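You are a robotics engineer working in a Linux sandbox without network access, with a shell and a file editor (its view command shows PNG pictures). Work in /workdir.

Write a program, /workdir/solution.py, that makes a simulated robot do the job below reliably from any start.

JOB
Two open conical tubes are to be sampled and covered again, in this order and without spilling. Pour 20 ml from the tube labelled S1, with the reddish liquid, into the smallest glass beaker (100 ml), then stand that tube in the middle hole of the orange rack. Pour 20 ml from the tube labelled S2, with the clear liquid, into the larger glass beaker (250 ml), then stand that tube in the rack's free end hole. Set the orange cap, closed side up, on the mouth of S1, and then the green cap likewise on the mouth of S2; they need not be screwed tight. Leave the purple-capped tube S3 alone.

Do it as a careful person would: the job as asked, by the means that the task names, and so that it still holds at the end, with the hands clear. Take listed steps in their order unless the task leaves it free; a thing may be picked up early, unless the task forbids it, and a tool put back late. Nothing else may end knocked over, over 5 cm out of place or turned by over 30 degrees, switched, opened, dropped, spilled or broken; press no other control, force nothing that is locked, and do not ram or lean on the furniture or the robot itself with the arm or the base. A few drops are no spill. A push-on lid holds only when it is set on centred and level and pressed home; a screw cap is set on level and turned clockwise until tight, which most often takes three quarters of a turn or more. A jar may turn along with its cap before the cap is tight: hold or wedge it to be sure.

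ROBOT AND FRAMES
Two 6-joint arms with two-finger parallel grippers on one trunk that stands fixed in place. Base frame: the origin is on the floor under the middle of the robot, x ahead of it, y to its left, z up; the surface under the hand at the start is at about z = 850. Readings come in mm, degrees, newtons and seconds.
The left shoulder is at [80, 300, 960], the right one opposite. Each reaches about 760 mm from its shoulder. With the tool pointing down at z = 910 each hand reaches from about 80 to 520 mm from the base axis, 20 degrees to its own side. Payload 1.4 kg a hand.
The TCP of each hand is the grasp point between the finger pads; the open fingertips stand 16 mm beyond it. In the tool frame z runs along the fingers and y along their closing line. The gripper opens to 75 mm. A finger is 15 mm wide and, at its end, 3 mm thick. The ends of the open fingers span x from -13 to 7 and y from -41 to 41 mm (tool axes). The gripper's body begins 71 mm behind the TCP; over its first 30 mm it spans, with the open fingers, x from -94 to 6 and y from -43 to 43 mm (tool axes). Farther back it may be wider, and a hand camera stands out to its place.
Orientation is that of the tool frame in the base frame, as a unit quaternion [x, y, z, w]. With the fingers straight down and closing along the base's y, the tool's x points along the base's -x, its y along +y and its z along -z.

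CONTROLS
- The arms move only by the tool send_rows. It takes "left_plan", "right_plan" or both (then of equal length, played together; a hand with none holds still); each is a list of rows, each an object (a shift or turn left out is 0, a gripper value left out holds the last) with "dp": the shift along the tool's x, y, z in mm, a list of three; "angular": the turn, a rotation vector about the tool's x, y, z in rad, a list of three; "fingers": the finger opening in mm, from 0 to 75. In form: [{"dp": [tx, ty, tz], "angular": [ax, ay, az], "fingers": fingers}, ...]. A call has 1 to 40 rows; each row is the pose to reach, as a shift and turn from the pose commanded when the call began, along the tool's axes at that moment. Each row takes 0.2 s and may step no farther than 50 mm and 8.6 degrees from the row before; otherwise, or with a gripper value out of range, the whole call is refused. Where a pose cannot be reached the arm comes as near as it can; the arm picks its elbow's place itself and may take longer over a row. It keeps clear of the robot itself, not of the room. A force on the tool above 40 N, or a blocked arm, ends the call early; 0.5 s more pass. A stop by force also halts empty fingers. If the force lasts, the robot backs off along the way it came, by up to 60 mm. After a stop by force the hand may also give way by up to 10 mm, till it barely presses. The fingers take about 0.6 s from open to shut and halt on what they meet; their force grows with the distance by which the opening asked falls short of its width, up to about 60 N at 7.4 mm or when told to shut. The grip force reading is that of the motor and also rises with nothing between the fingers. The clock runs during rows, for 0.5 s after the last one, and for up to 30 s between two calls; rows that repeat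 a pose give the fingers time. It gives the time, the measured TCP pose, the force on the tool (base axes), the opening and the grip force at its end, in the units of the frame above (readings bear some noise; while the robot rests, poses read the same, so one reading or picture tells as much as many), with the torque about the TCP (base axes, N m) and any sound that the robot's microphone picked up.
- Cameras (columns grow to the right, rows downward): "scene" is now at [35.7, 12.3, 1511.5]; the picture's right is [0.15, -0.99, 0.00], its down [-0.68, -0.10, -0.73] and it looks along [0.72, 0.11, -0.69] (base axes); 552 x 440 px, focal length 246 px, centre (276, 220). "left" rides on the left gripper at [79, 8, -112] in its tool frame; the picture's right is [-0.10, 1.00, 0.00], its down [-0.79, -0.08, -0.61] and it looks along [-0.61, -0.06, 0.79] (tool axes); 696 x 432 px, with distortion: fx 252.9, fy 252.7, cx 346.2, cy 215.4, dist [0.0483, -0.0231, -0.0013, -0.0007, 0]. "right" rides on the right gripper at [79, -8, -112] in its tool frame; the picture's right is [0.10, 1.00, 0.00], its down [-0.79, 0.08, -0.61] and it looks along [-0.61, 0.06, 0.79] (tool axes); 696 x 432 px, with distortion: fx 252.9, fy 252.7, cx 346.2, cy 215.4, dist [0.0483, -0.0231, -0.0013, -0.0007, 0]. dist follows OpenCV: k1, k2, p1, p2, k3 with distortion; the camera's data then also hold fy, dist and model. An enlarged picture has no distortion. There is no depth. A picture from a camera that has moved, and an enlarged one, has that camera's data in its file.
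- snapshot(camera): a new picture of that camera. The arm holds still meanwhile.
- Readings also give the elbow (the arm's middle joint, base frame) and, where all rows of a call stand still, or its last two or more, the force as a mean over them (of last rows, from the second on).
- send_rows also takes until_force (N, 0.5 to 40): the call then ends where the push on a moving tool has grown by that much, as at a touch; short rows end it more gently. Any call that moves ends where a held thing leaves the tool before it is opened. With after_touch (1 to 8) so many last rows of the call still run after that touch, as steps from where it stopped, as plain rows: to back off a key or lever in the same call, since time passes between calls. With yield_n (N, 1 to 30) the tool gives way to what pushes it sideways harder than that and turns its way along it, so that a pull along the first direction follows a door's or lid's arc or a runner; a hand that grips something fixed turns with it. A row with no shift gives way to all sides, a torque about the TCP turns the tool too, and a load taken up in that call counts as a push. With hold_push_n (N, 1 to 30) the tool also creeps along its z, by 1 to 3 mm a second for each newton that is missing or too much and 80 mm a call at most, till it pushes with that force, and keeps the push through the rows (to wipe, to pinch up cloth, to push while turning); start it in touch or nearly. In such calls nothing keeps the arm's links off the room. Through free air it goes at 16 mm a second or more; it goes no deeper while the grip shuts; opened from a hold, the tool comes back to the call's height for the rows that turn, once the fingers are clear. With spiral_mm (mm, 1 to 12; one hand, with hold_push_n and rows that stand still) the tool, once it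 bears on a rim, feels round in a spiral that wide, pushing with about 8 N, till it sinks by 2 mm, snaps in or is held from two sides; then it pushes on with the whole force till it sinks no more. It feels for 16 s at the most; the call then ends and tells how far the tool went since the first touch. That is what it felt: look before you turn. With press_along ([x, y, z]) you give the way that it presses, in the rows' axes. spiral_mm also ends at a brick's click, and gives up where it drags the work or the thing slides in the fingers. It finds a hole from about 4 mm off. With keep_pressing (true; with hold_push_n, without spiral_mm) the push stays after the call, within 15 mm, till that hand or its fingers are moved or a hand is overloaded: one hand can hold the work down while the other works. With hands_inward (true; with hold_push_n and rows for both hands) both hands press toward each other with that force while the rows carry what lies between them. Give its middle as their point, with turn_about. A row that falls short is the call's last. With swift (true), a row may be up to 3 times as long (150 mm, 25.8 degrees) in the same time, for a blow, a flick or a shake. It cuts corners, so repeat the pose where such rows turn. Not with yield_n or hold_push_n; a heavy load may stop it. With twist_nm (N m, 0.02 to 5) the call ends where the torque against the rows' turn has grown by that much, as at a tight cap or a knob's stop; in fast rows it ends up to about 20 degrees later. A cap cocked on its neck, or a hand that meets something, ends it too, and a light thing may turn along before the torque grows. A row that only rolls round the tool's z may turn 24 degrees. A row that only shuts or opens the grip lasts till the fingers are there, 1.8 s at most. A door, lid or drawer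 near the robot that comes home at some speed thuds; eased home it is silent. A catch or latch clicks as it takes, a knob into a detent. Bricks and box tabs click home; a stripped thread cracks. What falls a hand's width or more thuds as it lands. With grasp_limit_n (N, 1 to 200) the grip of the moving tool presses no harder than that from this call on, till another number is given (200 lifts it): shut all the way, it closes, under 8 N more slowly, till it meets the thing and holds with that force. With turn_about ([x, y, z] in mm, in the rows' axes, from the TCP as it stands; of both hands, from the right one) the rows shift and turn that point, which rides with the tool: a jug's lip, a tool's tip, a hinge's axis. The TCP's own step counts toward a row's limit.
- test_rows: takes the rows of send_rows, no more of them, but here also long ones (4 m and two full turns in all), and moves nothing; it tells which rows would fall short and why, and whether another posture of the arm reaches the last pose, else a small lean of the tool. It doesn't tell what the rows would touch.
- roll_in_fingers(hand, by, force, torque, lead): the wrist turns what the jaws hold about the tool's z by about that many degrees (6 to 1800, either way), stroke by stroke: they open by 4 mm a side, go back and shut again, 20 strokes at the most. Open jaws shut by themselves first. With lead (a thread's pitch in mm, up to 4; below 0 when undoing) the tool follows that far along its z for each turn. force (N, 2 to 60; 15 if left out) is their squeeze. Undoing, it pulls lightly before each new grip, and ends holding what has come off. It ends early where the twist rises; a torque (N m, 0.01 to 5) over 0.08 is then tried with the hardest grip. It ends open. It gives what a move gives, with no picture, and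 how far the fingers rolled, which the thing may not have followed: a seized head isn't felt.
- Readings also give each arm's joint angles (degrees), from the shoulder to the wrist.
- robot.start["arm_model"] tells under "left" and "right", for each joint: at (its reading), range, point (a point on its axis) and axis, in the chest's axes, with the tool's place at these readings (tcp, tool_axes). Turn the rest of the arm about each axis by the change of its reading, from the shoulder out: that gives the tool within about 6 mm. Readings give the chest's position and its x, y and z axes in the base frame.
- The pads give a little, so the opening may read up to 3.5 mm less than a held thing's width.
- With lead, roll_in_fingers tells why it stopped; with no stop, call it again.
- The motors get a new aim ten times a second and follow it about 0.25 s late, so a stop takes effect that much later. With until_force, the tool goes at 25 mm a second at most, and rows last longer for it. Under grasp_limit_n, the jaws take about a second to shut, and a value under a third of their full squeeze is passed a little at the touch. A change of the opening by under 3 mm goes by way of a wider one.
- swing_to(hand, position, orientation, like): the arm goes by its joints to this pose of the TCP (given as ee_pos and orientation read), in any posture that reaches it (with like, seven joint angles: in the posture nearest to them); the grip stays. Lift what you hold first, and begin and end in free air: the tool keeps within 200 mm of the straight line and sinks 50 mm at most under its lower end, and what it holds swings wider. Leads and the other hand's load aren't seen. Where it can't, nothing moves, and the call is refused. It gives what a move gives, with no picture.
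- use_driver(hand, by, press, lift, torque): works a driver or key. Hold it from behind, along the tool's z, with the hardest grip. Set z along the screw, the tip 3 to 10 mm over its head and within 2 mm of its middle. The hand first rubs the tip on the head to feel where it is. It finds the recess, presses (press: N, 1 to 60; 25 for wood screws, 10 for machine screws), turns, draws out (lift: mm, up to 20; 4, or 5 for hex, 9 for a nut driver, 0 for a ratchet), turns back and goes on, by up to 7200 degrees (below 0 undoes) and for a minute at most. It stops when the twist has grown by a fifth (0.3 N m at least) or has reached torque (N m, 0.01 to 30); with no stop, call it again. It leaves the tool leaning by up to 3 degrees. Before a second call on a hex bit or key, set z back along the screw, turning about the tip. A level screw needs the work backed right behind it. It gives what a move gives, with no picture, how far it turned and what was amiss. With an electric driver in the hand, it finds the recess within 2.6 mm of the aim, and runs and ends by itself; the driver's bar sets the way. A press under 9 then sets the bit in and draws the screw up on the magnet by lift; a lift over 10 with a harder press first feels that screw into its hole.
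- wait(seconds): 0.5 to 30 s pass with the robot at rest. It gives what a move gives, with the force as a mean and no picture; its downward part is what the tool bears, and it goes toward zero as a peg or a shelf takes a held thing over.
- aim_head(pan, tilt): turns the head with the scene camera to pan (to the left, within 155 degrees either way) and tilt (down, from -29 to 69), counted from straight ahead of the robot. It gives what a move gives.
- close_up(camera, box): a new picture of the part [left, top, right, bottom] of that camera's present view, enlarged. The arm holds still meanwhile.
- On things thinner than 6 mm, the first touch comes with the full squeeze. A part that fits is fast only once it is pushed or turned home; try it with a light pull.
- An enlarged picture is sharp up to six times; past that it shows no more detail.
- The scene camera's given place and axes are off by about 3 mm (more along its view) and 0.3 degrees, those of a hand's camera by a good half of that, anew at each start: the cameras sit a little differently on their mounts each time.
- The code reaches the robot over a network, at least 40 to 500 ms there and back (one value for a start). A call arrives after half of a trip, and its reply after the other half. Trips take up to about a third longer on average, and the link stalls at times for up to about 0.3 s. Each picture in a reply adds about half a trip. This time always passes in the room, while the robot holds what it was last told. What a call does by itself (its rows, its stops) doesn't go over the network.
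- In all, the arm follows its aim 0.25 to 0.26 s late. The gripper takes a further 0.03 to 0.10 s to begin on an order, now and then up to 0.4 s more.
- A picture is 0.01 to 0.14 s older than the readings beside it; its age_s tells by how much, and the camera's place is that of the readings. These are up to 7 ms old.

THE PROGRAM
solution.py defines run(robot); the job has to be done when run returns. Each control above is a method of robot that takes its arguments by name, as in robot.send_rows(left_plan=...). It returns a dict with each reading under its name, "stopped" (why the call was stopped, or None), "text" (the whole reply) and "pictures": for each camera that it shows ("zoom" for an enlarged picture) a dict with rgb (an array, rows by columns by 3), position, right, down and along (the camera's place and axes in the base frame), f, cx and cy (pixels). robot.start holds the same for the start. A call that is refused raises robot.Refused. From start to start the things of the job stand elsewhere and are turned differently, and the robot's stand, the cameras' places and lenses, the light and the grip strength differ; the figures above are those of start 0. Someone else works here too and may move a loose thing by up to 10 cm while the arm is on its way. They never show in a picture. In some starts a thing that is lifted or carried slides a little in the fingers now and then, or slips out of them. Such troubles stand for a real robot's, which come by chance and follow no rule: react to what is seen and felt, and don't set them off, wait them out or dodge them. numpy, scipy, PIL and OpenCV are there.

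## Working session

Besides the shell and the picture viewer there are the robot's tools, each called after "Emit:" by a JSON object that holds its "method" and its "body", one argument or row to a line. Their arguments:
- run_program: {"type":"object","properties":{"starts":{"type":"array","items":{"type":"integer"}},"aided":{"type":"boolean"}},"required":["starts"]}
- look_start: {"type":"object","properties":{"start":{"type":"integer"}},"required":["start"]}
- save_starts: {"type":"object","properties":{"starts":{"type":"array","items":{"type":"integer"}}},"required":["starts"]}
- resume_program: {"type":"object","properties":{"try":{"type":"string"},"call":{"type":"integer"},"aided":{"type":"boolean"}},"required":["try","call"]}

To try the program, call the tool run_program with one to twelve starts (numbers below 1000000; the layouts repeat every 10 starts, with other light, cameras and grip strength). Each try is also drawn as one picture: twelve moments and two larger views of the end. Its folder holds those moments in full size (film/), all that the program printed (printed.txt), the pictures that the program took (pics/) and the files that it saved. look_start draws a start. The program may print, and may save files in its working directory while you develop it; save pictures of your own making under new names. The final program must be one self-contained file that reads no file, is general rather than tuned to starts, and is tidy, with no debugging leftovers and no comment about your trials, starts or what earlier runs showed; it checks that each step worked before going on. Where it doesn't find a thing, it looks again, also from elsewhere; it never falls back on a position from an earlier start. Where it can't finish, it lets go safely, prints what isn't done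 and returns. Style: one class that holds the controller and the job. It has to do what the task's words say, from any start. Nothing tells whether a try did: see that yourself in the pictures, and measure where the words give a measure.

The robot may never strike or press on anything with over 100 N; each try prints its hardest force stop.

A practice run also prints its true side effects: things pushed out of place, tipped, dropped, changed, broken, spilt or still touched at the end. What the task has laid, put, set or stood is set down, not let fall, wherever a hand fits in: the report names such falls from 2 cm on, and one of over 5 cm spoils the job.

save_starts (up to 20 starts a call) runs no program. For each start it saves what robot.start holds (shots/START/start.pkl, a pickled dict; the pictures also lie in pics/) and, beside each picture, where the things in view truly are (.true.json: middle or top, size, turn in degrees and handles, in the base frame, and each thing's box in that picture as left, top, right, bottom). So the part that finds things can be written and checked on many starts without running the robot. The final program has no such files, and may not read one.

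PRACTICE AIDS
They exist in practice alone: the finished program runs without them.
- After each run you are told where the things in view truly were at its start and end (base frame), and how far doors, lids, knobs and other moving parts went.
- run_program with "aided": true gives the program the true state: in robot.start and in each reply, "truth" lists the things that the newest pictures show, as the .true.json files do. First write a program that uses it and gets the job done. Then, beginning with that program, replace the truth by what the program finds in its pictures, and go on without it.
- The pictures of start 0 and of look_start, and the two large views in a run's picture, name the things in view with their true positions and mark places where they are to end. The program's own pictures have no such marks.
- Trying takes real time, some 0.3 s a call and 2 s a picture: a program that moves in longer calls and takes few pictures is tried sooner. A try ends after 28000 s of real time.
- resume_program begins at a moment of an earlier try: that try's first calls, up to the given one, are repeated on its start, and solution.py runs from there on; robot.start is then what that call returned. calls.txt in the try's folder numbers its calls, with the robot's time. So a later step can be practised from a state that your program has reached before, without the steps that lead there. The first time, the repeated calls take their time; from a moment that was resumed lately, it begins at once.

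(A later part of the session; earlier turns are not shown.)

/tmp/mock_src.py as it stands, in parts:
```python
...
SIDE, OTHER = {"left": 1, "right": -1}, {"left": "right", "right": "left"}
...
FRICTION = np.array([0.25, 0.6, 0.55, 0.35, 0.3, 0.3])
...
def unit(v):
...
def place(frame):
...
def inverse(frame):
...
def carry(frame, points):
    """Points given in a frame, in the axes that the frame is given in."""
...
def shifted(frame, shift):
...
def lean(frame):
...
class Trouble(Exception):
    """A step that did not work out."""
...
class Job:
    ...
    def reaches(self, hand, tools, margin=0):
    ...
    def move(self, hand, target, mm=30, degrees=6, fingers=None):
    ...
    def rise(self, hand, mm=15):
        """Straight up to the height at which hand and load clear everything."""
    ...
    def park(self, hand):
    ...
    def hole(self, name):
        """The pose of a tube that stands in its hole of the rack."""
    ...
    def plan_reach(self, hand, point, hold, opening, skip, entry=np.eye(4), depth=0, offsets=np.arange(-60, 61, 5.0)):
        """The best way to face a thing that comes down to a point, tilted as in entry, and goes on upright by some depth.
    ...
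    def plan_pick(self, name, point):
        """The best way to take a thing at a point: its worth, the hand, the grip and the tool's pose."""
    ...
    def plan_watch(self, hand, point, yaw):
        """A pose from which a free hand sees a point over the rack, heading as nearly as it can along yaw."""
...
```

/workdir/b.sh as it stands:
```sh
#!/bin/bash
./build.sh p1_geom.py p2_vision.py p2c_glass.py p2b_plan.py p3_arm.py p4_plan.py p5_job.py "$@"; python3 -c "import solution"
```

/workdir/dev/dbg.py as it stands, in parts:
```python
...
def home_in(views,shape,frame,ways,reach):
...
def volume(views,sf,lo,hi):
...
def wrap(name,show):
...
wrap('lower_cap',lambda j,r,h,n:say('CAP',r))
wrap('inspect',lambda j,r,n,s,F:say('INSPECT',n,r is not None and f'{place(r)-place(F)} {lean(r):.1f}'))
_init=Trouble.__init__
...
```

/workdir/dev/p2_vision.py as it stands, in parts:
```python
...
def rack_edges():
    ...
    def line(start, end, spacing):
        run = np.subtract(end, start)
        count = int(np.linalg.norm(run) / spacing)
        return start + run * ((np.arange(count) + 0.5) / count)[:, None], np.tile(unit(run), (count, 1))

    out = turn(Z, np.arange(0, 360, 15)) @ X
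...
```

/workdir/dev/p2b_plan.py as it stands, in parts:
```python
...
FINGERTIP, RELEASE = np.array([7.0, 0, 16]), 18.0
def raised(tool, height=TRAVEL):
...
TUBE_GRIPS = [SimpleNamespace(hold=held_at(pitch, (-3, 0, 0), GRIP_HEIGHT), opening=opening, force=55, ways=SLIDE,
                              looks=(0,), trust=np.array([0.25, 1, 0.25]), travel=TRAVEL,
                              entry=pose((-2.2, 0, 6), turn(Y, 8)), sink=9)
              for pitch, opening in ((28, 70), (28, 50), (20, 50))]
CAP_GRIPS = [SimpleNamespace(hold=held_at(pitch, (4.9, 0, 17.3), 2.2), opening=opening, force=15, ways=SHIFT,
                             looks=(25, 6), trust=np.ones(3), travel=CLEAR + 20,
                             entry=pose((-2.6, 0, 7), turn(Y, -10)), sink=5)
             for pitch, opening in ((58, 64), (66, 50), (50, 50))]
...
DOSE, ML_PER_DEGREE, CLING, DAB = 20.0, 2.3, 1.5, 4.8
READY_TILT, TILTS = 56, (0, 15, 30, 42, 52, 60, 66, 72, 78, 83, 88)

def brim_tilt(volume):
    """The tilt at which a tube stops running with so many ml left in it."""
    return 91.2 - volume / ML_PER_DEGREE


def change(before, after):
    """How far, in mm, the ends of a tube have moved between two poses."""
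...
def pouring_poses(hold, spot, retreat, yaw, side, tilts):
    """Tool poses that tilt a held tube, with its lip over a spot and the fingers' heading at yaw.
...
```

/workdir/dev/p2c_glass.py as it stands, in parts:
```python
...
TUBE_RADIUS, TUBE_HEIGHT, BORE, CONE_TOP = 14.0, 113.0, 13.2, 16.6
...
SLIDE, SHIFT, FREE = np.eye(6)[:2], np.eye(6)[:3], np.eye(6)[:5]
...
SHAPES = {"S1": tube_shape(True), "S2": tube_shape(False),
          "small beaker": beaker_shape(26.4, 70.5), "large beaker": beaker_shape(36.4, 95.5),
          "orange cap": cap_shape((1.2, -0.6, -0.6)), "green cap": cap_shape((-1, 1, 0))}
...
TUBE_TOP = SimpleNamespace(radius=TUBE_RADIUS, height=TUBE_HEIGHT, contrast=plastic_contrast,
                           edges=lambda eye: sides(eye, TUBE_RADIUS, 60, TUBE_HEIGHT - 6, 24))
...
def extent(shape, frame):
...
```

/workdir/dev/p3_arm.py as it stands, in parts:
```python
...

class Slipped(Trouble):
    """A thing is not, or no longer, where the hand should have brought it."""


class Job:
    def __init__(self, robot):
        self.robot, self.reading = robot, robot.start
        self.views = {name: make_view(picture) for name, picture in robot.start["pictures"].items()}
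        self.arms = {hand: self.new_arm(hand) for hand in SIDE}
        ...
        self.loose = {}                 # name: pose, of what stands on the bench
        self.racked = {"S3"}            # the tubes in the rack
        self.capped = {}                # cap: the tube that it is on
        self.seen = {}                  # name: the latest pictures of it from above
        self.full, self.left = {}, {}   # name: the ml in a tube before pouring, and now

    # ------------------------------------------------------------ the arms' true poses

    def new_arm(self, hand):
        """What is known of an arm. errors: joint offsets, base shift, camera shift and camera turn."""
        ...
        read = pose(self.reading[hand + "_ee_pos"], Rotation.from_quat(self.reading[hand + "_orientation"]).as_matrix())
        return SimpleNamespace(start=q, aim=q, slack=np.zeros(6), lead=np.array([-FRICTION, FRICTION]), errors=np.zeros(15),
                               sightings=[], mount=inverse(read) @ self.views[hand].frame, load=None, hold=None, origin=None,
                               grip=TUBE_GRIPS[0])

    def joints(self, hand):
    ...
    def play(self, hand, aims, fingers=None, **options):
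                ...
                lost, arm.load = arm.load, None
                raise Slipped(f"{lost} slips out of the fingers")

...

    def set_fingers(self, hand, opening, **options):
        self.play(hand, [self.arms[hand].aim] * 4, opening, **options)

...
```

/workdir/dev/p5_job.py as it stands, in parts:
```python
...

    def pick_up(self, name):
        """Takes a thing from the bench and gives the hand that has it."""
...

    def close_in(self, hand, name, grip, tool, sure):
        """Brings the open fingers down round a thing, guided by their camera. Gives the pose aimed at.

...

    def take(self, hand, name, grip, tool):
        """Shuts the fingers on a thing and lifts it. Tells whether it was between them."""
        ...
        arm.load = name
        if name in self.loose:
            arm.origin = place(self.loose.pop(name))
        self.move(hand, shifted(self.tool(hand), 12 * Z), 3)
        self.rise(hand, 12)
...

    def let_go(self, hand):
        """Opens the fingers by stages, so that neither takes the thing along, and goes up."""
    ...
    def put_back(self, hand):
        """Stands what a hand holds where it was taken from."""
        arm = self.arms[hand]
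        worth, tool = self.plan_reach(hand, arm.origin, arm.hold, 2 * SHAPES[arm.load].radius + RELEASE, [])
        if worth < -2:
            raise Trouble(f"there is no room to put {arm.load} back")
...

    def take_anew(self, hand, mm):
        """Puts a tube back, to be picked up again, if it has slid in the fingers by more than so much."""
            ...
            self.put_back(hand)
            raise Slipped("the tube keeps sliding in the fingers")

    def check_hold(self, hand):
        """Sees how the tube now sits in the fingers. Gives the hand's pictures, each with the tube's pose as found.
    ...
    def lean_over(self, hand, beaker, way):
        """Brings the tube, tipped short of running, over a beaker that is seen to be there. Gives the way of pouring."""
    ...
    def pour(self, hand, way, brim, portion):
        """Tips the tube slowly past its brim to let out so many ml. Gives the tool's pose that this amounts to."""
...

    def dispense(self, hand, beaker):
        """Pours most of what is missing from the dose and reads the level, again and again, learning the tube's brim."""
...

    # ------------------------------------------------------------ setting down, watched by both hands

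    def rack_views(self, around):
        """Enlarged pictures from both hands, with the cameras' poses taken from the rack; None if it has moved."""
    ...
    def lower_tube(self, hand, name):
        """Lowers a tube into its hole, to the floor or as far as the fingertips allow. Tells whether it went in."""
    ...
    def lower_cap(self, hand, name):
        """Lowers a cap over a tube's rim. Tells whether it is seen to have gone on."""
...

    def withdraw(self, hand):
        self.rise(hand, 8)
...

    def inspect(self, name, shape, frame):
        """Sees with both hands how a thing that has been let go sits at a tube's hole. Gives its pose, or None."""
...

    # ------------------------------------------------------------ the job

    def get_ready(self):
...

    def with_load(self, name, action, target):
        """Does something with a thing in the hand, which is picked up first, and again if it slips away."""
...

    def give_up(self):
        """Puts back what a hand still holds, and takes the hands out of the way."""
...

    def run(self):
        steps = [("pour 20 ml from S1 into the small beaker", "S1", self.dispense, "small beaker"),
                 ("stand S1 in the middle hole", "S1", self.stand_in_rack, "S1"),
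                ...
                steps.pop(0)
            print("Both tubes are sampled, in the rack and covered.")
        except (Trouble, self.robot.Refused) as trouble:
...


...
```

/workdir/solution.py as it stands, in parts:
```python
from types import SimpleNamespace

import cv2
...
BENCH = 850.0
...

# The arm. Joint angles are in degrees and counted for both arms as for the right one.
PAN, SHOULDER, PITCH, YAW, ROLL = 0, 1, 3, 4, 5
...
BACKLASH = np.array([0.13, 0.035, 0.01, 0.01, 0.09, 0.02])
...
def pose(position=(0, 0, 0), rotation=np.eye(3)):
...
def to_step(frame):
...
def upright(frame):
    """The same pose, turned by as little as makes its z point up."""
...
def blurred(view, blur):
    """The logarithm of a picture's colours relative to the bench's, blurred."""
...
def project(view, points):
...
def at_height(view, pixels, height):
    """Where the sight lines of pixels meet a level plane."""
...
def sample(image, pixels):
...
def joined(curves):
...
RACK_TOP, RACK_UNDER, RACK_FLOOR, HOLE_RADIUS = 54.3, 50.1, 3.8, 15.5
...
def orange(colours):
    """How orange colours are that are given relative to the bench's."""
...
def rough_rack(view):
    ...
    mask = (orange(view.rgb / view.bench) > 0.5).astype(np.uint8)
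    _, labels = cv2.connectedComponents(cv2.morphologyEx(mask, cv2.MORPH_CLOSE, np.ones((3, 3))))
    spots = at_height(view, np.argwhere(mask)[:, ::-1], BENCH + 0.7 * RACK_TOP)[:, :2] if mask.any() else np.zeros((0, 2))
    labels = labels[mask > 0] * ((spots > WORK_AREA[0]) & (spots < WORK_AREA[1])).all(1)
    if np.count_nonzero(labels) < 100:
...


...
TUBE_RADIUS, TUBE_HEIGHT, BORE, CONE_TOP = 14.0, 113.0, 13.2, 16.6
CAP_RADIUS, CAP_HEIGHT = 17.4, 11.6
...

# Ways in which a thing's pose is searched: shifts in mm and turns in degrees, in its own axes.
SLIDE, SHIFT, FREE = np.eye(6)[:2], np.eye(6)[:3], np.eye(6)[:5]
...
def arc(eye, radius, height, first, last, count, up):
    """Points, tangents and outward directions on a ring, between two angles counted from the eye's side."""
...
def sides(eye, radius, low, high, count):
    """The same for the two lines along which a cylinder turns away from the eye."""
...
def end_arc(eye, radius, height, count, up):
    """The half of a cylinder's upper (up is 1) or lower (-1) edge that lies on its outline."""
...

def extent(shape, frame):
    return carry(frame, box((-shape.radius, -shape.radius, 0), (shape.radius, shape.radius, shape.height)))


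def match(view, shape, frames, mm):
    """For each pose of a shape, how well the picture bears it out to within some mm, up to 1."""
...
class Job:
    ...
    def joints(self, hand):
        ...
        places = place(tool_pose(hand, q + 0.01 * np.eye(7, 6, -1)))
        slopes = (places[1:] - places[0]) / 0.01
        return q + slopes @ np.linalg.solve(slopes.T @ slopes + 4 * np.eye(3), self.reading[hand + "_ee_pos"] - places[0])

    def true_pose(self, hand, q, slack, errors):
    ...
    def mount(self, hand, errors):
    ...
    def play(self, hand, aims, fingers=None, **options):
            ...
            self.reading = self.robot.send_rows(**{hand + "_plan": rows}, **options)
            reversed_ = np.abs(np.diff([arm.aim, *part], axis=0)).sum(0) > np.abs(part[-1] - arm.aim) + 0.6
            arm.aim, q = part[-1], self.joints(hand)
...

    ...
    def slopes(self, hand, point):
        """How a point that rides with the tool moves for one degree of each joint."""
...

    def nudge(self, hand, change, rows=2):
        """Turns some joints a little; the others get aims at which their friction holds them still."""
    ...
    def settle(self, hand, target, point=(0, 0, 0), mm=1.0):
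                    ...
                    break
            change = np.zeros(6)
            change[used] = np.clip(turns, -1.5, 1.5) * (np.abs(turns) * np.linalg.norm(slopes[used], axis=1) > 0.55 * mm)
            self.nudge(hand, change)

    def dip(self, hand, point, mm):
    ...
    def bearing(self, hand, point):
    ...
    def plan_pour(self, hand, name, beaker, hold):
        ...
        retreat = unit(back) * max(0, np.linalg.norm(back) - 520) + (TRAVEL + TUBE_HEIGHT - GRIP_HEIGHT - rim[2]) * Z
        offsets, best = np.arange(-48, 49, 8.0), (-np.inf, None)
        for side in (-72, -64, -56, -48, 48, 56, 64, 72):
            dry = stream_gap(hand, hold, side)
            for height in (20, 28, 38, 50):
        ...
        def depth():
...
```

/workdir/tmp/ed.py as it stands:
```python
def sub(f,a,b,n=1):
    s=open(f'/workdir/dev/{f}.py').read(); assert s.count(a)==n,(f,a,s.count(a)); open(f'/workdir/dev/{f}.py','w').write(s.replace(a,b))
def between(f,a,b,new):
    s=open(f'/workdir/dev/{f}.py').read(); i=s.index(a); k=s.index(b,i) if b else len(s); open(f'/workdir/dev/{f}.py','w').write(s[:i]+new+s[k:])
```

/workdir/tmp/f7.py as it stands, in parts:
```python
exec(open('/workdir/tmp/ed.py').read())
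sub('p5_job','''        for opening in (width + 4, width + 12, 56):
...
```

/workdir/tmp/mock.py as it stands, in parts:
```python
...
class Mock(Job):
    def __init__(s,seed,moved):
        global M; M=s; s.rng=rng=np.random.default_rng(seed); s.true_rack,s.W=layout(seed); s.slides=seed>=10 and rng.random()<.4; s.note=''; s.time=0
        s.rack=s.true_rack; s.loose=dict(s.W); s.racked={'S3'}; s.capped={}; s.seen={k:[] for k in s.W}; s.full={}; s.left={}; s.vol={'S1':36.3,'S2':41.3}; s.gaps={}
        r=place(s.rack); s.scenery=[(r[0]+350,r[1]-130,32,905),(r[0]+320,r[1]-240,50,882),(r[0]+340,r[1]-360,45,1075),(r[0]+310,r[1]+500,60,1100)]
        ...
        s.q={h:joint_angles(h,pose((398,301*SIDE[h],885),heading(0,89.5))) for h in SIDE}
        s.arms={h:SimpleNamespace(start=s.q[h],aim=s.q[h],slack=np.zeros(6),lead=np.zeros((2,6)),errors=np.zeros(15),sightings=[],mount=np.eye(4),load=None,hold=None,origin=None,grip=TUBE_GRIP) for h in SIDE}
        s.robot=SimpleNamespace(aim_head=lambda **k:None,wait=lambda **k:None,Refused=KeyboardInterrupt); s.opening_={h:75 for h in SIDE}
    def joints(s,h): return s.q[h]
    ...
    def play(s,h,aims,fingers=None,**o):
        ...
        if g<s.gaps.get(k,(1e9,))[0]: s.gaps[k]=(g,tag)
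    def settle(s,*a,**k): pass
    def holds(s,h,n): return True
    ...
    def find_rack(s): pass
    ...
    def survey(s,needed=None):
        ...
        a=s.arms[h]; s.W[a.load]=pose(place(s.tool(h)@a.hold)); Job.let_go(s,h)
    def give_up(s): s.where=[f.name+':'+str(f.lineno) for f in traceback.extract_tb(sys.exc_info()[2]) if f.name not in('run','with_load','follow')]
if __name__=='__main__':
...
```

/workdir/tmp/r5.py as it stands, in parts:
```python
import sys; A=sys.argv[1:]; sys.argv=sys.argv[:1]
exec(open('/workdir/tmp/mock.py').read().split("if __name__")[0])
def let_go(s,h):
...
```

```bash
cd /workdir && for d in runs/029* runs/031* runs/033*; do echo -n "${d:5} "; grep -h INSPECT $d/log.txt | sed 's/^[0-9]* INSPECT //' | tr '\n' '|'; echo; done; cat runs/033_start78/log.txt | cut -c1-150
```

```text
029_start46 S1 [ 0.1  2.4 -7.4] 2.2|S2 [ 1.9  3.1 -9.8] 2.4|S1 [-3.   1.6  0.6] 0.4|S2 [-1.4 -0.4  0.7] 0.5|
029_start61 S1 [ 2.4 -0.3 -3.5] 2.3|S2 [ 2.   2.3 -8.4] 2.0|S1 [-2.1  0.7  0.5] 0.3|S2 [-0.7  0.5  0.6] 0.1|
029_start62 S1 [ 1.2 -0.4 -8.9] 1.6|S2 [ 1.5  2.6 -6.7] 1.8|S1 [-2.9  1.6  0.5] 0.2|S2 [-2.9  0.1  0.6] 0.7|
029_start63 S1 [-0.6  0.1 -8.6] 1.2|S2 [-0.1  2.3 -8.5] 0.7|S1 [-1.7 -0.5  0.8] 2.0|S2 [-1.2  1.2  0.3] 0.3|
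029_start64 S1 [-0.6  0.1 -8.5] 1.2|S2 [ 0.1 -0.8 -8.5] 0.8|S1 [-2.3 -1.2  1.1] 2.4|S2 [-3.3  0.4  0.6] 0.3|
029_start65 S1 [ 2.2 -2.  -3.3] 2.6|S2 [ 1.   2.4 -8. ] 0.6|S1 [-1.4  0.1  0.4] 0.3|S2 [-3.3  1.2  0.3] 0.1|
031_start70 S1 [ 0.  -0.6 -6.7] 0.6|S2 [-1.6 -1.2 -8.9] 1.3|S1 [-1.2  0.   0.3] 0.2|S2 [-1.7 -0.7  0.4] 0.2|
031_start71 S1 [ 3.1  0.1 -7.7] 3.0|S2 [ 1.7 -0.2 -4.1] 1.4|S1 [-1.7  0.1  0.4] 0.3|S2 [-1.4  0.7  0.6] 0.2|
031_start72 S1 [-0.8 -0.8 -8.3] 1.2|S2 [ 0.4  1.4 -8.5] 1.6|S1 [-3.3  1.8  0.3] 0.3|S2 [-2.1 -0.3  0.4] 0.2|
031_start73 S1 [-0.7 -2.6 -9.1] 1.7|S2 [ 0.7 -0.5 -4.1] 0.6|S1 [-3.1  1.7  0.4] 0.3|S2 [-0.3 -0.1  0.3] 0.3|
033_start74 S1 [ 1.4  0.2 -6.1] 1.4|S2 [ 0.7 -0.9 -9.5] 1.2|S1 [-2.9  1.5  0.3] 0.3|S2 [-0.5  0.2  0.3] 0.1|
033_start75 S1 [ 2.3  0.1 -7.1] 2.2|S2 [ 0.7 -1.4 -8.2] 1.3|S1 [-1.5  1.6  0.4] 0.3|S2 [-1.7  2.   0.4] 0.1|
033_start76 S1 [-0.9 -0.3 -4.2] 1.2|S2 [ 1.2 -3.6 -7.8] 2.1|S1 [-4.   1.7  0.6] 0.3|S2 [-0.7 -1.3  0.8] 0.2|
033_start77 S1 [ 1.8  1.8 -9.4] 2.3|S2 [ 1.6 -1.3 -7.9] 1.7|S1 [-3.8  1.4  0.5] 0.5|S2 [-1.2 -0.4  0.5] 0.3|
033_start78 S1 [-0.8 -0.9 -3.2] 1.7|S2 [ 0.6 -0.5 -5.2] 0.5|S1 [-3.9  1.6  0.7] 0.4|S2 [-1.6  0.7  0.9] 0.0|
033_start79 S1 [ 1.5 -0.3 -8.7] 1.4|S2 [ 2.1  2.6 -5. ] 1.9|S1 [-0.2  0.7  0.4] 0.4|S2 [-2.3  2.   0.5] 0.2|
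35 calib left 6 [ 0.7 -0.9  0.1 -0.4 -0.3  1.5 -4.7 -7.2 -0.7  2.7 -0.6 -0.8 -0.3 -0.2 -0.1]
61 calib right 6 [ 0.1 -0.8  0.3  2.3 -0.3  1.9 11.  -3.5 -1.4  1.5  0.  -2.4 -0.3  0.1  0.1]
61 pick plan S1 [ 607.9 -105.6  850. ] 17 right 70
74 48 spot r S1 0.67 d [0.7 0.1]
80 51 spot r S1 0.63 d [-2.6  0.1  0.7]
91 56 take right S1 True 26.8 57.4
91 LEVEL [40, 48] 66.2 0.46 66.2 66.3
100 58 HOLD 0.83 [-2.4 -0.4  0.2 -0.3] swing 0.79
103 pour plan 15 [ 520.  -110.2  958.5] 22 48
132 POUR 81.5 portion 14.0 reached 81.5
140 78 HOLD 0.83 [-2.5 -0.3  0.3 -0.5] swing 0.79
140 LEVEL [78, 80] 44.3 0.40 44.3 44.2
165 POUR 83.8 portion 5.6 reached 83.8
173 92 HOLD 0.84 [-2.4 -0.2  0.3 -0.5] swing 0.72
173 LEVEL [92, 94] 34.7 0.45 34.7 34.8
195 POUR 84.6 portion 1.9 reached 84.6
203 104 HOLD 0.84 [-2.5 -0.1  0.3 -0.6] swing 0.79
203 LEVEL [104, 106] 29.9 0.39 29.9 29.4
216   117 S1 0.67 d [-0.5 -0.3  0.4 -0.6  0. ] lean 8.2 miss [-0.9 -1.1 28.7]
223   125 S1 0.64 d [-0.7 -0.3  0.5 -0.3 -0.5] lean 8.1 miss [-2.4 -0.5  5.5]
236 LOWER True 2.8 [0.1, -0.9, 2.3]
268 INSPECT S1 [-0.8 -0.9 -3.2] 1.7
268 pick plan S2 [546.8 180.6 850. ] 22 left 70
277 155 spot l S2 0.77 d [-1.8  2.1]
283 158 spot l S2 0.63 d [-2.3 -1.6  1.8]
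294 163 take left S2 True 26.5 56.9
294 LEVEL [151, 155] 75.7 0.72 76.0 75.4
303 165 HOLD 0.75 [-1.6 -0.1  1.9 -0.3] swing 0.82
306 pour plan 14 [610.6  62.5 995.5] -23 -48
334 POUR 79.3 portion 14.0 reached 78.9
343 185 HOLD 0.75 [-1.6 -0.2  1.9 -0.4] swing 0.81
343 LEVEL [185, 187] 56.4 0.35 56.5 56.4
368 POUR 81.7 portion 6.6 reached 81.6
378 199 HOLD 0.77 [-1.7 -0.3  1.9 -0.5] swing 0.81
378 LEVEL [199, 201] 42.8 0.78 42.9 42.7
400 POUR 82.2 portion 1.4 reached 82.2
409 211 HOLD 0.77 [-1.7 -0.4  1.9 -0.5] swing 0.83
409 LEVEL [211, 213] 41.8 0.79 41.9 41.6
431 POUR 82.6 portion 1.0 reached 82.6
441 223 HOLD 0.77 [-1.7 -0.4  1.9 -0.5] swing 0.82
441 LEVEL [223, 225] 38.7 0.78 38.7 38.6
453   236 S2 0.61 d [-0.5 -0.  -0.3 -0.1 -0.5] lean 7.5 miss [ 0.3  1.5 28.5]
458   242 S2 0.65 d [ 0.3 -0.1  0.6  0.1  0.4] lean 8.9 miss [-2.4  0.7  6.7]
471 LOWER True 2.2 [0.0, 1.7, 2.5]
502 INSPECT S2 [ 0.6 -0.5 -5.2] 0.5
502 pick plan orange cap [462.4 228.3 850. ] 18 left 64
510 271 spot l orange cap 0.81 d [-2.6 -2.9 -0.9]
515 274 spot l orange cap 0.82 d [ 0.2 -1.   0.7]
517 276 spot l orange cap 0.79 d [ 0.7 -0.4  0.6]
530 282 take left orange cap True 34.2 14.4
538   287 orange 0.66 d [-0.6 -0.5 -0.  -0.1  1.1] lean 9.0 top 0.93 [-1.8  1. ] miss [ 0.6  1.1 31. ]
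545   295 orange 0.66 d [-0.4 -0.1  0.5 -0.5 -0. ] lean 10.0 top 0.91 [-1.7  0.9] miss [-1.5  1.6  7.1]
554   302 orange 0.63 d [ 0.2  0.1 -0.4  0.2  3.2] lean 2.5 top 0.81 [-2.1 -0.5] miss [-0.4 -0.6 -2.7]
554 CAP True
569 311 find_rack (135, 0.64) [ 1.6 -0.3 -0.  -0.  -0.   0.3]
584 INSPECT S1 [-3.9  1.6  0.7] 0.4
584 pick plan green cap [482. 298. 850.] 22 left 64
591 327 spot l green cap 0.75 d [-3.8  2.6 -0.9]
596 330 spot l green cap 0.79 d [-0.8 -1.2  0.7]
597 332 spot l green cap 0.77 d [-0.   0.3  0.3]
610 337 take left green cap True 34.1 15.5
618   342 green  0.49 d [ 0.  -0.6  0.8 -1.5  0.4] lean 9.3 top 0.90 [ 0.1 -0.2] miss [-4.   0.7 26.2]
624   350 green  0.53 d [-1.6  0.   0.4  1.1  0.5] lean 9.3 top 0.87 [0.4 0. ] miss [-1.8  2.4  6.8]
627   355 green  0.54 d [ 0.2  0.  -0.   0.  -0.2] lean 9.4 top 0.87 [0.5 0.1] miss [-2.3  0.9  6.8]
636   362 green  0.48 d [ 1.3 -0.  -0.6 -1.2  0.9] lean 1.1 top 0.85 [-0.5  0.1] miss [-1.1 -0.4 -3.4]
636 CAP True
652 371 find_rack (137, 0.64) [ 1.9 -0.3 -0.  -0.  -0.  -1.1]
667 INSPECT S2 [-1.6  0.7  0.9] 0.0
667 calls 379
```

```bash
cd /workdir && cp -r dev old/dev_034pre && cat > tmp/edit1.py <<'EOF'
exec(open('/workdir/tmp/ed.py').read())
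sub('p3_arm','''

class Slipped(Trouble):
    """A thing is not, or no longer, where the hand should have brought it."""
''','')
sub('p3_arm','''        self.racked = {"S3"}            # the tubes in the rack
        self.capped = {}                # cap: the tube that it is on
        self.seen = {}                  # name: the latest pictures of it from above
        self.full, self.left = {}, {}   # name: the ml in a tube before pouring, and now
''','''        self.seen = {}                  # name: the latest pictures of it from above
        self.origins = {}               # name: the place that it was taken from
        self.full = {}                  # name: the ml in a tube before pouring
        self.racked = {"S3"}            # the tubes in the rack
        self.capped = {}                # name of a cap that is on its tube: the hand that set it there
''')
sub('p3_arm','''        return SimpleNamespace(start=q, aim=q, slack=np.zeros(6), lead=np.array([-FRICTION, FRICTION]), errors=np.zeros(15),
                               sightings=[], mount=inverse(read) @ self.views[hand].frame, load=None, hold=None, origin=None,
                               grip=TUBE_GRIPS[0])
''','''        return SimpleNamespace(start=q, aim=q, slack=np.zeros(6), lead=np.array([-FRICTION, FRICTION]),
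                               errors=np.zeros(15), sightings=[], mount=inverse(read) @ self.views[hand].frame,
                               load=None, hold=None, grip=TUBE_GRIPS[0])
''')
sub('p3_arm','raise Slipped(f"{lost} slips','raise Trouble(f"{lost} slips')
sub('p3_arm','''    def set_fingers(''','''    def withdraw(self):
        """Takes both hands up and out of the way, an empty one first."""
        for hand in SIDE:
            self.rise(hand, 8)
        for hand in sorted(SIDE, key=lambda hand: bool(self.arms[hand].load)):
            self.park(hand)

    def set_fingers(''')
between('p5_job','    def pick_up','    def close_in','''    def hand_with(self, name):
        """The hand that holds a thing, which is picked up from the bench if neither does."""
        for hand, arm in self.arms.items():
            if arm.load == name:
                return hand
        doubted = np.full(3, np.inf)
        for _ in range(4):
            self.survey(name)
            point = self.origins[name] = place(self.loose[name])
            worth, hand, grip, tool = self.plan_pick(name, point)
            if worth < -2:
                raise Trouble(f"there is no room to take {name}")
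            sure, doubted = np.linalg.norm(point - doubted) < 3, point
            tool = self.close_in(hand, name, grip, tool, sure)
            if tool is not None and self.take(hand, name, grip, tool):
                return hand
            self.park(hand)
        raise Trouble(f"{name} could not be picked up")

''')
sub('p5_job','''        if name in self.loose:
            arm.origin = place(self.loose.pop(name))
''','''        self.loose.pop(name, None)
''')
sub('p5_job','''        worth, tool = self.plan_reach(hand, arm.origin, arm.hold, 2 * SHAPES[arm.load].radius + RELEASE, [])
''','''        opening = 2 * SHAPES[arm.load].radius + RELEASE
        worth, tool = self.plan_reach(hand, self.origins[arm.load], arm.hold, opening, [])
''')
sub('p5_job','raise Slipped("the tube keeps sliding in the fingers")','raise Trouble("the tube slides in the fingers")')
between('p5_job','    def dispense','    # ------------------------------------------------------------ setting down','''    def dispense(self, name, beaker):
        """Pours most of what the dose lacks and reads the level, again and again, learning the tube's brim."""
        hand, surface = self.hand_with(name), SHAPES[name].surface
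        arm, views, way, bias = self.arms[hand], self.check_hold(hand), None, 0
        if name in self.full:
            left = volume(views, surface, 11, self.full[name] + 1) or self.full[name]
        else:
            left = volume(self.seen[name], surface, 30, 55) or volume(views, surface, 30, 55)
        if not left:
            self.put_back(hand)
            raise Trouble(f"the level in {name} is not to be read")
        full = self.full.setdefault(name, left)
        for attempt in range(12):
            missing, before, hold = DOSE - (full - left), left, arm.hold
            if missing < 0.9 + 0.1 * attempt:
                print(f"{full - left:.1f} ml of {name} are in the {beaker}.")
                return
            way, portion = self.lean_over(hand, beaker, way), 0.7 * missing
            tool = self.pour(hand, way, brim_tilt(before) + bias, portion)
            read = volume(self.check_hold(hand), surface, 11, full + 1)
            left = read or before
            # A tube that has swung in the fingers ran out at a tilt between those that its two holds give.
            least, most = sorted(lean(tool @ held) - brim_tilt(left) for held in (hold, arm.hold))
            if read is None:        # the level is still behind the label
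                bias += 0.4
            elif abs(before - left) < 0.5:
                bias = max(bias, least + 0.3 - CLING * (portion > DAB))
            else:
                bias = np.clip(bias, least, most)
            if change(hold, arm.hold) > 4 or not self.reaches(hand, pouring_poses(arm.hold, *way, TILTS), 1):
                way = None
        raise Trouble(f"too little runs out of {name}")

''')
between('p5_job','    def withdraw','    # ------------------------------------------------------------ the job','''    def inspect(self, name, shape, height):
        """Sees with both hands how a thing sits at some height over a tube's hole; if in doubt, from other sides too.

        Gives its pose, or None, and whether it is down and level.
        """
        found = None
        for yaw in (45, 60, 35):
            self.find_rack()
            meant = shifted(self.hole(name), height * Z)
            for hand in SIDE:
                self.move(hand, self.plan_watch(hand, place(meant), -yaw * SIDE[hand]), 20, fingers=75)
            views = self.rack_views(np.vstack([extent(shape, meant), carry(self.hole(name), 45 * Z)]))
            self.withdraw()
            frame, score = home_in(views.values(), shape, meant, FREE, 4) if views else (None, 0)
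            if score > 0.3:
                found = frame
                if place(found)[2] < place(meant)[2] + 2.5 and lean(found) < 8:
                    return found, True
        return found, False

    def stand_in_rack(self, name):
        if name not in self.racked:
            hand = self.hand_with(name)
            self.survey()
            self.take_anew(hand, 16)
            if not self.lower_tube(hand, name):
                self.withdraw()
                self.check_hold(hand)
                raise Trouble(f"{name} does not go into the rack")
            self.racked.add(name)
            self.let_go(hand)
            self.withdraw()
        if self.inspect(name, TUBE_TOP, 0)[0] is None:
            self.racked.remove(name)
            raise Trouble(f"{name} is not seen standing in the rack")

    def cover(self, name, cap):
        """Sets a cap on a tube, unless that has been done, and sees how it sits. One that sits askew is lifted off."""
        if cap not in self.capped:
            hand = self.hand_with(cap)
            if not self.lower_cap(hand, name):
                raise Trouble(f"the {cap} does not go onto {name}")
            self.capped[cap] = hand
            self.let_go(hand)
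            self.withdraw()
        found, seated = self.inspect(name, SHAPES[cap], TUBE_HEIGHT - 4)
        if seated:
            return
        hand, grip = self.capped.pop(cap), CAP_GRIPS[0]
        if found is not None:
            _, tool = self.plan_reach(hand, place(found), grip.hold, grip.opening, [name])
            self.move(hand, raised(tool, grip.travel), fingers=grip.opening)
            self.move(hand, tool, 5)
            self.settle(hand, tool)
            self.take(hand, cap, grip, tool)
        raise Trouble(f"the {cap} does not sit on {name}")

''')
between('p5_job','    def with_load','    def give_up','''    def persist(self, step, *things):
        """Does a step of the job. After a trouble it clears the view, looks round and begins that step again."""
        for _ in range(5):
            try:
                return step(*things)
            except Trouble as trouble:
                print(f"Once more, since {trouble}.")
                self.withdraw()
                self.survey()
        return step(*things)

''')
between('p5_job','        steps = [("pour','            print("Both','''        steps = [("pour 20 ml from S1 into the small beaker", self.dispense, "S1", "small beaker"),
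                 ("stand S1 in the middle hole", self.stand_in_rack, "S1"),
                 ("pour 20 ml from S2 into the large beaker", self.dispense, "S2", "large beaker"),
                 ("stand S2 in the free end hole", self.stand_in_rack, "S2"),
                 ("set the orange cap on S1", self.cover, "S1", "orange cap"),
                 ("set the green cap on S2", self.cover, "S2", "green cap"),
                 ("make sure that S1 has stayed covered", self.cover, "S1", "orange cap")]
        try:
            self.get_ready()
            while steps:
                self.persist(*steps[0][1:])
                steps.pop(0)
''')
EOF
python3 tmp/edit1.py && ./b.sh && awk 'length>120{print FILENAME": "FNR": "$0}' dev/p*.py
```

```text
dev/p2_vision.py: 12:         centre=np.array([picture["cx"], picture["cy"]]) - 0.5, distortion=np.array(picture.get("dist", np.zeros(5)), float))
dev/p2_vision.py: 93:     curves = [(HOLE_RADIUS * out + [0, hole, z], np.cross(Z, out)) for hole in RACK_HOLES for z in (RACK_UNDER, RACK_TOP)]
dev/p2_vision.py: 132:     fall = -gaussian_filter1d(orange(profiles), 1.5, axis=1, order=1) * ((orange(beyond) < 0.25) & (beyond[..., 1] > 0.42))
dev/p2_vision.py: 181:     spots = at_height(view, np.argwhere(mask)[:, ::-1], BENCH + 0.7 * RACK_TOP)[:, :2] if mask.any() else np.zeros((0, 2))
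dev/p2c_glass.py: 81:     return SimpleNamespace(radius=CAP_RADIUS, height=CAP_HEIGHT, body_heights=(6, 11), body=lambda colours: colours @ tint > 0.45,
dev/p2c_glass.py: 87:     return SimpleNamespace(radius=radius + 1, height=height, contrast=glass_contrast, body_heights=(1.1 * height, 1.3 * height),
dev/p2c_glass.py: 100: TUBE_ENDS = SimpleNamespace(radius=TUBE_RADIUS, height=TUBE_HEIGHT, contrast=plastic_contrast, edges=lambda eye: joined([
dev/p2c_glass.py: 102:     end_arc(eye, TUBE_RADIUS, 0, 20, -1), end_arc(eye, BORE, CONE_TOP, 8, -1), end_arc(eye, TUBE_RADIUS, TUBE_HEIGHT, 8, 1)]))
dev/p2c_glass.py: 124:     """Searches round a pose along some ways (steps of about 1 mm), coarsely first. Gives the best pose and its match."""
dev/p2c_glass.py: 140:     stayed, moved = (home_in(views, shape, guess, np.vstack([FREE[:3], 0.4 * FREE[3], swing]), 2) for guess in (frame, moved))
dev/p2c_glass.py: 159:     """Shifts a tube, and swings it about its y, onto the line midway between its sides, from its foot to the fingers."""
dev/p2c_glass.py: 162:     rows = sample(blurred(view, 0.9), project(view, carry(tube, heights[:, None, None] * Z + offsets[:, None] * across)))
dev/p2c_glass.py: 189:     scores = coloured * np.concatenate([match(view, shape, part, 2) for part in np.array_split(frames, 1 + len(frames) // 1000)])
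dev/p3_arm.py: 37:         return q + slopes @ np.linalg.solve(slopes.T @ slopes + 4 * np.eye(3), self.reading[hand + "_ee_pos"] - places[0])
dev/p3_arm.py: 60:             steps = to_step(inverse(self.true_pose(hand, q, slack, errors) @ self.mount(hand, errors) @ seen) @ self.rack)
dev/p3_arm.py: 79:             arm.sightings.append((self.joints(hand), arm.slack, inverse(view.frame) @ fit.frame, np.linalg.cholesky(inverse(noise))))
dev/p3_arm.py: 174:             change[used] = np.clip(turns, -1.5, 1.5) * (np.abs(turns) * np.linalg.norm(slopes[used], axis=1) > 0.55 * mm)
dev/p3_arm.py: 249:         """Searches pictures of the bench for a thing, takes a closer look and notes its place. Tells whether it is there."""
dev/p4_plan.py: 31:         """The best way to face a thing that comes down to a point, tilted as in entry, and goes on upright by some depth.
dev/p4_plan.py: 59:                 ways = [(rim + height * Z, retreat - height * Z, self.bearing(hand, rim) + offset, side) for offset in offsets]
dev/p4_plan.py: 77:         yaws, pitches = (part.ravel() for part in np.meshgrid(np.linspace(yaw, self.bearing(hand, point), 7), range(60, 35, -2)))
dev/p5_job.py: 123:         """Brings the tube, tipped short of running, over a beaker that is seen to be there. Gives the way of pouring."""
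dev/p5_job.py: 215:         """How far the load's foot is from the opening for the tube name; None if something is not where it should be."""
```

```bash
cd /workdir && cat > tmp/edit2.py <<'EOF'
exec(open('/workdir/tmp/ed.py').read())
sub('p1_geom','from types import SimpleNamespace\n','''"""Samples two conical tubes into beakers, stands them in the rack and covers them.

The head's camera finds the things by their outlines. The rack, whose shape is known, serves as a gauge from which
each arm learns its true pose. The dose is poured in portions, with the level in the tube read after each of them.
Tubes and caps are set down under the cameras of both hands, which then check that they sit. Lengths are in mm and
angles in degrees.
"""
from types import SimpleNamespace
''')
sub('p1_geom','# The arm. Joint angles are in degrees and counted for both arms as for the right one.','# The arm. Joint angles are counted for both arms as for the right one.')
sub('p2_vision','''        centre=np.array([picture["cx"], picture["cy"]]) - 0.5, distortion=np.array(picture.get("dist", np.zeros(5)), float))
''','''        centre=np.array([picture["cx"], picture["cy"]]) - 0.5,
        distortion=np.array(picture.get("dist", np.zeros(5)), float))
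''')
sub('p2_vision','''    curves = [(HOLE_RADIUS * out + [0, hole, z], np.cross(Z, out)) for hole in RACK_HOLES for z in (RACK_UNDER, RACK_TOP)]
''','''    curves = [(HOLE_RADIUS * out + [0, hole, z], np.cross(Z, out))
              for hole in RACK_HOLES for z in (RACK_UNDER, RACK_TOP)]
''')
sub('p2_vision','''    fall = -gaussian_filter1d(orange(profiles), 1.5, axis=1, order=1) * ((orange(beyond) < 0.25) & (beyond[..., 1] > 0.42))
''','''    pale = (orange(beyond) < 0.25) & (beyond[..., 1] > 0.42)
    fall = -gaussian_filter1d(orange(profiles), 1.5, axis=1, order=1) * pale
''')
sub('p2_vision','''    _, labels = cv2.connectedComponents(cv2.morphologyEx(mask, cv2.MORPH_CLOSE, np.ones((3, 3))))
    spots = at_height(view, np.argwhere(mask)[:, ::-1], BENCH + 0.7 * RACK_TOP)[:, :2] if mask.any() else np.zeros((0, 2))
''','''    if not mask.any():
        return None
    _, labels = cv2.connectedComponents(cv2.morphologyEx(mask, cv2.MORPH_CLOSE, np.ones((3, 3))))
    spots = at_height(view, np.argwhere(mask)[:, ::-1], BENCH + 0.7 * RACK_TOP)[:, :2]
''')
sub('p2c_glass','''    return SimpleNamespace(radius=CAP_RADIUS, height=CAP_HEIGHT, body_heights=(6, 11), body=lambda colours: colours @ tint > 0.45,
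''','''    return SimpleNamespace(radius=CAP_RADIUS, height=CAP_HEIGHT, body_heights=(6, 11),
                           body=lambda colours: colours @ tint > 0.45,
''')
sub('p2c_glass','''    return SimpleNamespace(radius=radius + 1, height=height, contrast=glass_contrast, body_heights=(1.1 * height, 1.3 * height),
                           body=lambda colours: (np.ptp(colours, axis=-1) < 0.2) & (colours[..., 1] > -0.6),
                           edges=lambda eye: arc(eye, radius, height, -115, 115, 50, 1))
''','''    return SimpleNamespace(radius=radius + 1, height=height, body_heights=(1.1 * height, 1.3 * height),
                           body=lambda colours: (np.ptp(colours, axis=-1) < 0.2) & (colours[..., 1] > -0.6),
                           contrast=glass_contrast, edges=lambda eye: arc(eye, radius, height, -115, 115, 50, 1))
''')
between('p2c_glass','TUBE_ENDS = SimpleNamespace','\n\ndef extent','''TUBE_ENDS = SimpleNamespace(
    radius=TUBE_RADIUS, height=TUBE_HEIGHT, contrast=plastic_contrast,
    edges=lambda eye: joined([sides(eye, TUBE_RADIUS, 1, 15, 16), sides(eye, TUBE_RADIUS, 19, 42, 10),
                              sides(eye, BORE, 19, 42, 10), end_arc(eye, TUBE_RADIUS, 0, 20, -1),
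                              end_arc(eye, BORE, CONE_TOP, 8, -1), end_arc(eye, TUBE_RADIUS, TUBE_HEIGHT, 8, 1)]),
    lacks=SimpleNamespace(contrast=plastic_contrast, edges=lambda eye: sides(eye, TUBE_RADIUS, -15, -6, 8)))
''')
sub('p2c_glass','''# Ways in which a thing's pose is searched''','''# A shape has edges (points on its outline, for an eye's place), the contrast that they show in a picture, and perhaps
# edges that it lacks. Shapes that are searched on the bench also have a test for the colour of their body.
# Ways in which a thing's pose is searched''')
sub('p2c_glass','Searches round a pose along some ways (steps of about 1 mm), coarsely first. Gives the best pose and its match.','Searches round a pose along some ways (steps of about 1 mm), coarsely first. Gives the best pose and match.')
sub('p2c_glass','''    stayed, moved = (home_in(views, shape, guess, np.vstack([FREE[:3], 0.4 * FREE[3], swing]), 2) for guess in (frame, moved))
''','''    ways = np.vstack([SHIFT, 0.4 * FREE[3], swing])
    stayed, moved = (home_in(views, shape, guess, ways, 2) for guess in (frame, moved))
''')
sub('p2c_glass','Shifts a tube, and swings it about its y, onto the line midway between its sides, from its foot to the fingers.','Shifts a tube, and swings it about its y, onto the line midway between its sides below the fingers.')
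sub('p2c_glass','''    rows = sample(blurred(view, 0.9), project(view, carry(tube, heights[:, None, None] * Z + offsets[:, None] * across)))
    edges = []
''','''    points = carry(tube, heights[:, None, None] * Z + offsets[:, None] * across)
    rows, edges = sample(blurred(view, 0.9), project(view, points)), []
''')
sub('p2c_glass','''    scores = coloured * np.concatenate([match(view, shape, part, 2) for part in np.array_split(frames, 1 + len(frames) // 1000)])
''','''    parts = np.array_split(frames, 1 + len(frames) // 1000)
    scores = coloured * np.concatenate([match(view, shape, part, 2) for part in parts])
''')
sub('p3_arm','''        slopes = (places[1:] - places[0]) / 0.01
        return q + slopes @ np.linalg.solve(slopes.T @ slopes + 4 * np.eye(3), self.reading[hand + "_ee_pos"] - places[0])
''','''        slopes, miss = (places[1:] - places[0]) / 0.01, self.reading[hand + "_ee_pos"] - places[0]
        return q + slopes @ np.linalg.solve(slopes.T @ slopes + 4 * np.eye(3), miss)
''')
sub('p3_arm','''            steps = to_step(inverse(self.true_pose(hand, q, slack, errors) @ self.mount(hand, errors) @ seen) @ self.rack)
''','''            racks = self.true_pose(hand, q, slack, errors) @ self.mount(hand, errors) @ seen
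            steps = to_step(inverse(racks) @ self.rack)
''')
sub('p3_arm','''            arm.sightings.append((self.joints(hand), arm.slack, inverse(view.frame) @ fit.frame, np.linalg.cholesky(inverse(noise))))
''','''            root = np.linalg.cholesky(inverse(noise))
            arm.sightings.append((self.joints(hand), arm.slack, inverse(view.frame) @ fit.frame, root))
''')
sub('p3_arm','''            change = np.zeros(6)
            change[used] = np.clip(turns, -1.5, 1.5) * (np.abs(turns) * np.linalg.norm(slopes[used], axis=1) > 0.55 * mm)
            self.nudge(hand, change)
''','''            worthwhile = np.abs(turns) * np.linalg.norm(slopes[used], axis=1) > 0.55 * mm
            self.nudge(hand, (np.clip(turns, -1.5, 1.5) * worthwhile) @ np.eye(6)[used])
''')
between('p3_arm','    def nudge','    def settle','''    def nudge(self, hand, turns, rows=2):
        """Turns some joints a little; the others get aims at which their friction holds them still."""
        arm, q = self.arms[hand], self.joints(hand)
        (back, forth), lead = arm.lead, arm.aim - q
        lead = np.select([turns > 0, turns < 0], [np.maximum(lead, forth) + arm.slack + BACKLASH,
                                                  np.minimum(lead, back) + arm.slack - BACKLASH], (back + forth) / 2)
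        self.play(hand, np.linspace(arm.aim, q + turns + lead, rows)[1:].tolist() + [q + turns + lead])

''')
sub('p3_arm','reversed_','went_back',2)
sub('p3_arm','Searches pictures of the bench for a thing, takes a closer look and notes its place. Tells whether it is there.','Searches pictures of the bench for a thing, looks closer and notes its place. Tells whether it is there.')
sub('p4_plan','The best way to face a thing that comes down to a point, tilted as in entry, and goes on upright by some depth.','The best way to face a thing that comes down to a point, tilted as in entry, and sinks some depth upright.')
sub('p4_plan','''        offsets, best = np.arange(-48, 49, 8.0), (-np.inf, None)
''','''        offsets, best = np.arange(-48, 49, 8.0), (-np.inf, None)
        yaws = self.bearing(hand, rim) + offsets
''')
sub('p4_plan','''self.bearing(hand, rim) + offset, side) for offset in offsets]''','''yaw, side) for yaw in yaws]''')
sub('p4_plan','''        yaws, pitches = (part.ravel() for part in np.meshgrid(np.linspace(yaw, self.bearing(hand, point), 7), range(60, 35, -2)))
''','''        grid = np.meshgrid(np.linspace(yaw, self.bearing(hand, point), 7), range(60, 35, -2))
        yaws, pitches = (part.ravel() for part in grid)
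''')
sub('p5_job','Brings the tube, tipped short of running, over a beaker that is seen to be there. Gives the way of pouring.','Brings the tube, tipped short of running, over a beaker that is seen there. Gives the way of pouring.')
sub('p5_job',"How far the load's foot is from the opening for the tube name; None if something is not where it should be.","How far the load's foot is from the opening for the tube name; None if something is out of place.")
# dev tools
sub('dbg',"wrap('inspect',lambda j,r,n,s,F:say('INSPECT',n,r is not None and f'{place(r)-place(F)} {lean(r):.1f}'))","wrap('inspect',lambda j,r,n,s,z:say('INSPECT',n,r[1],r[0] is not None and f'{place(r[0])-place(j.hole(n))-z*Z} {lean(r[0]):.1f}'))")
s=open('/workdir/tmp/mock.py').read()
s=s.replace("s.left={};","s.origins={};").replace(",origin=None","").replace("'with_load'","'persist'")
open('/workdir/tmp/mock.py','w').write(s)
EOF
python3 tmp/edit2.py && ./b.sh && awk 'length>120{print FILENAME": "FNR": "$0}' dev/p*.py; python3 - <<'EOF'
import ast,re,collections
src=open('/workdir/solution.py').read(); t=ast.parse(src)
names=collections.Counter(re.findall(r'[A-Za-z_]\w*',re.sub(r'""".*?"""|#.*','',src,flags=re.S if 0 else 0)))
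defs=[]
for n in ast.walk(t):
    if isinstance(n,(ast.FunctionDef,ast.ClassDef)): defs.append(n.name)
for n in t.body:
    if isinstance(n,ast.Assign): defs+=[x.id for tt in n.targets for x in ast.walk(tt) if isinstance(x,ast.Name)]
uses=collections.Counter([n.id for n in ast.walk(t) if isinstance(n,ast.Name) and isinstance(n.ctx,ast.Load)]+[n.attr for n in ast.walk(t) if isinstance(n,ast.Attribute)])
print('unused',[d for d in defs if not uses[d]])
glob=set(n.name for n in t.body if isinstance(n,ast.FunctionDef))
for f in ast.walk(t):
    if isinstance(f,ast.FunctionDef):
        st={n.id for n in ast.walk(f) if isinstance(n,ast.Name) and isinstance(n.ctx,ast.Store)}|{a.arg for a in f.args.args}
        ld={n.id for n in ast.walk(f) if isinstance(n,ast.Name) and isinstance(n.ctx,ast.Load)}
        u=[x for x in st-ld if not x.startswith('_') and x!='self']
        if u: print('unused local',f.name,u)
        if st&glob: print('shadows',f.name,st&glob)
EOF
time python3 tmp/mock.py 0 20 0 q
```

```text
unused ['__init__']
shadows rack_edges {'run'}
shadows brim_tilt {'volume'}
shadows line {'run'}
bad 0
real	1m15.039s
user	1m14.033s
sys	0m0.879s
```

```bash
cd /workdir && cat > tmp/edit3.py <<'EOF'
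exec(open('/workdir/tmp/ed.py').read())
sub('p2_vision','''        run = np.subtract(end, start)
        count = int(np.linalg.norm(run) / spacing)
        return start + run * ((np.arange(count) + 0.5) / count)[:, None], np.tile(unit(run), (count, 1))
''','''        span = np.subtract(end, start)
        count = int(np.linalg.norm(span) / spacing)
        return start + span * ((np.arange(count) + 0.5) / count)[:, None], np.tile(unit(span), (count, 1))
''')
sub('p2b_plan','''def brim_tilt(volume):''','def brim_tilt(ml):')
sub('p2b_plan','91.2 - volume /','91.2 - ml /')
EOF
python3 tmp/edit3.py && ./b.sh dbg.py; rm -f log.txt
```

```text
(no output)
```

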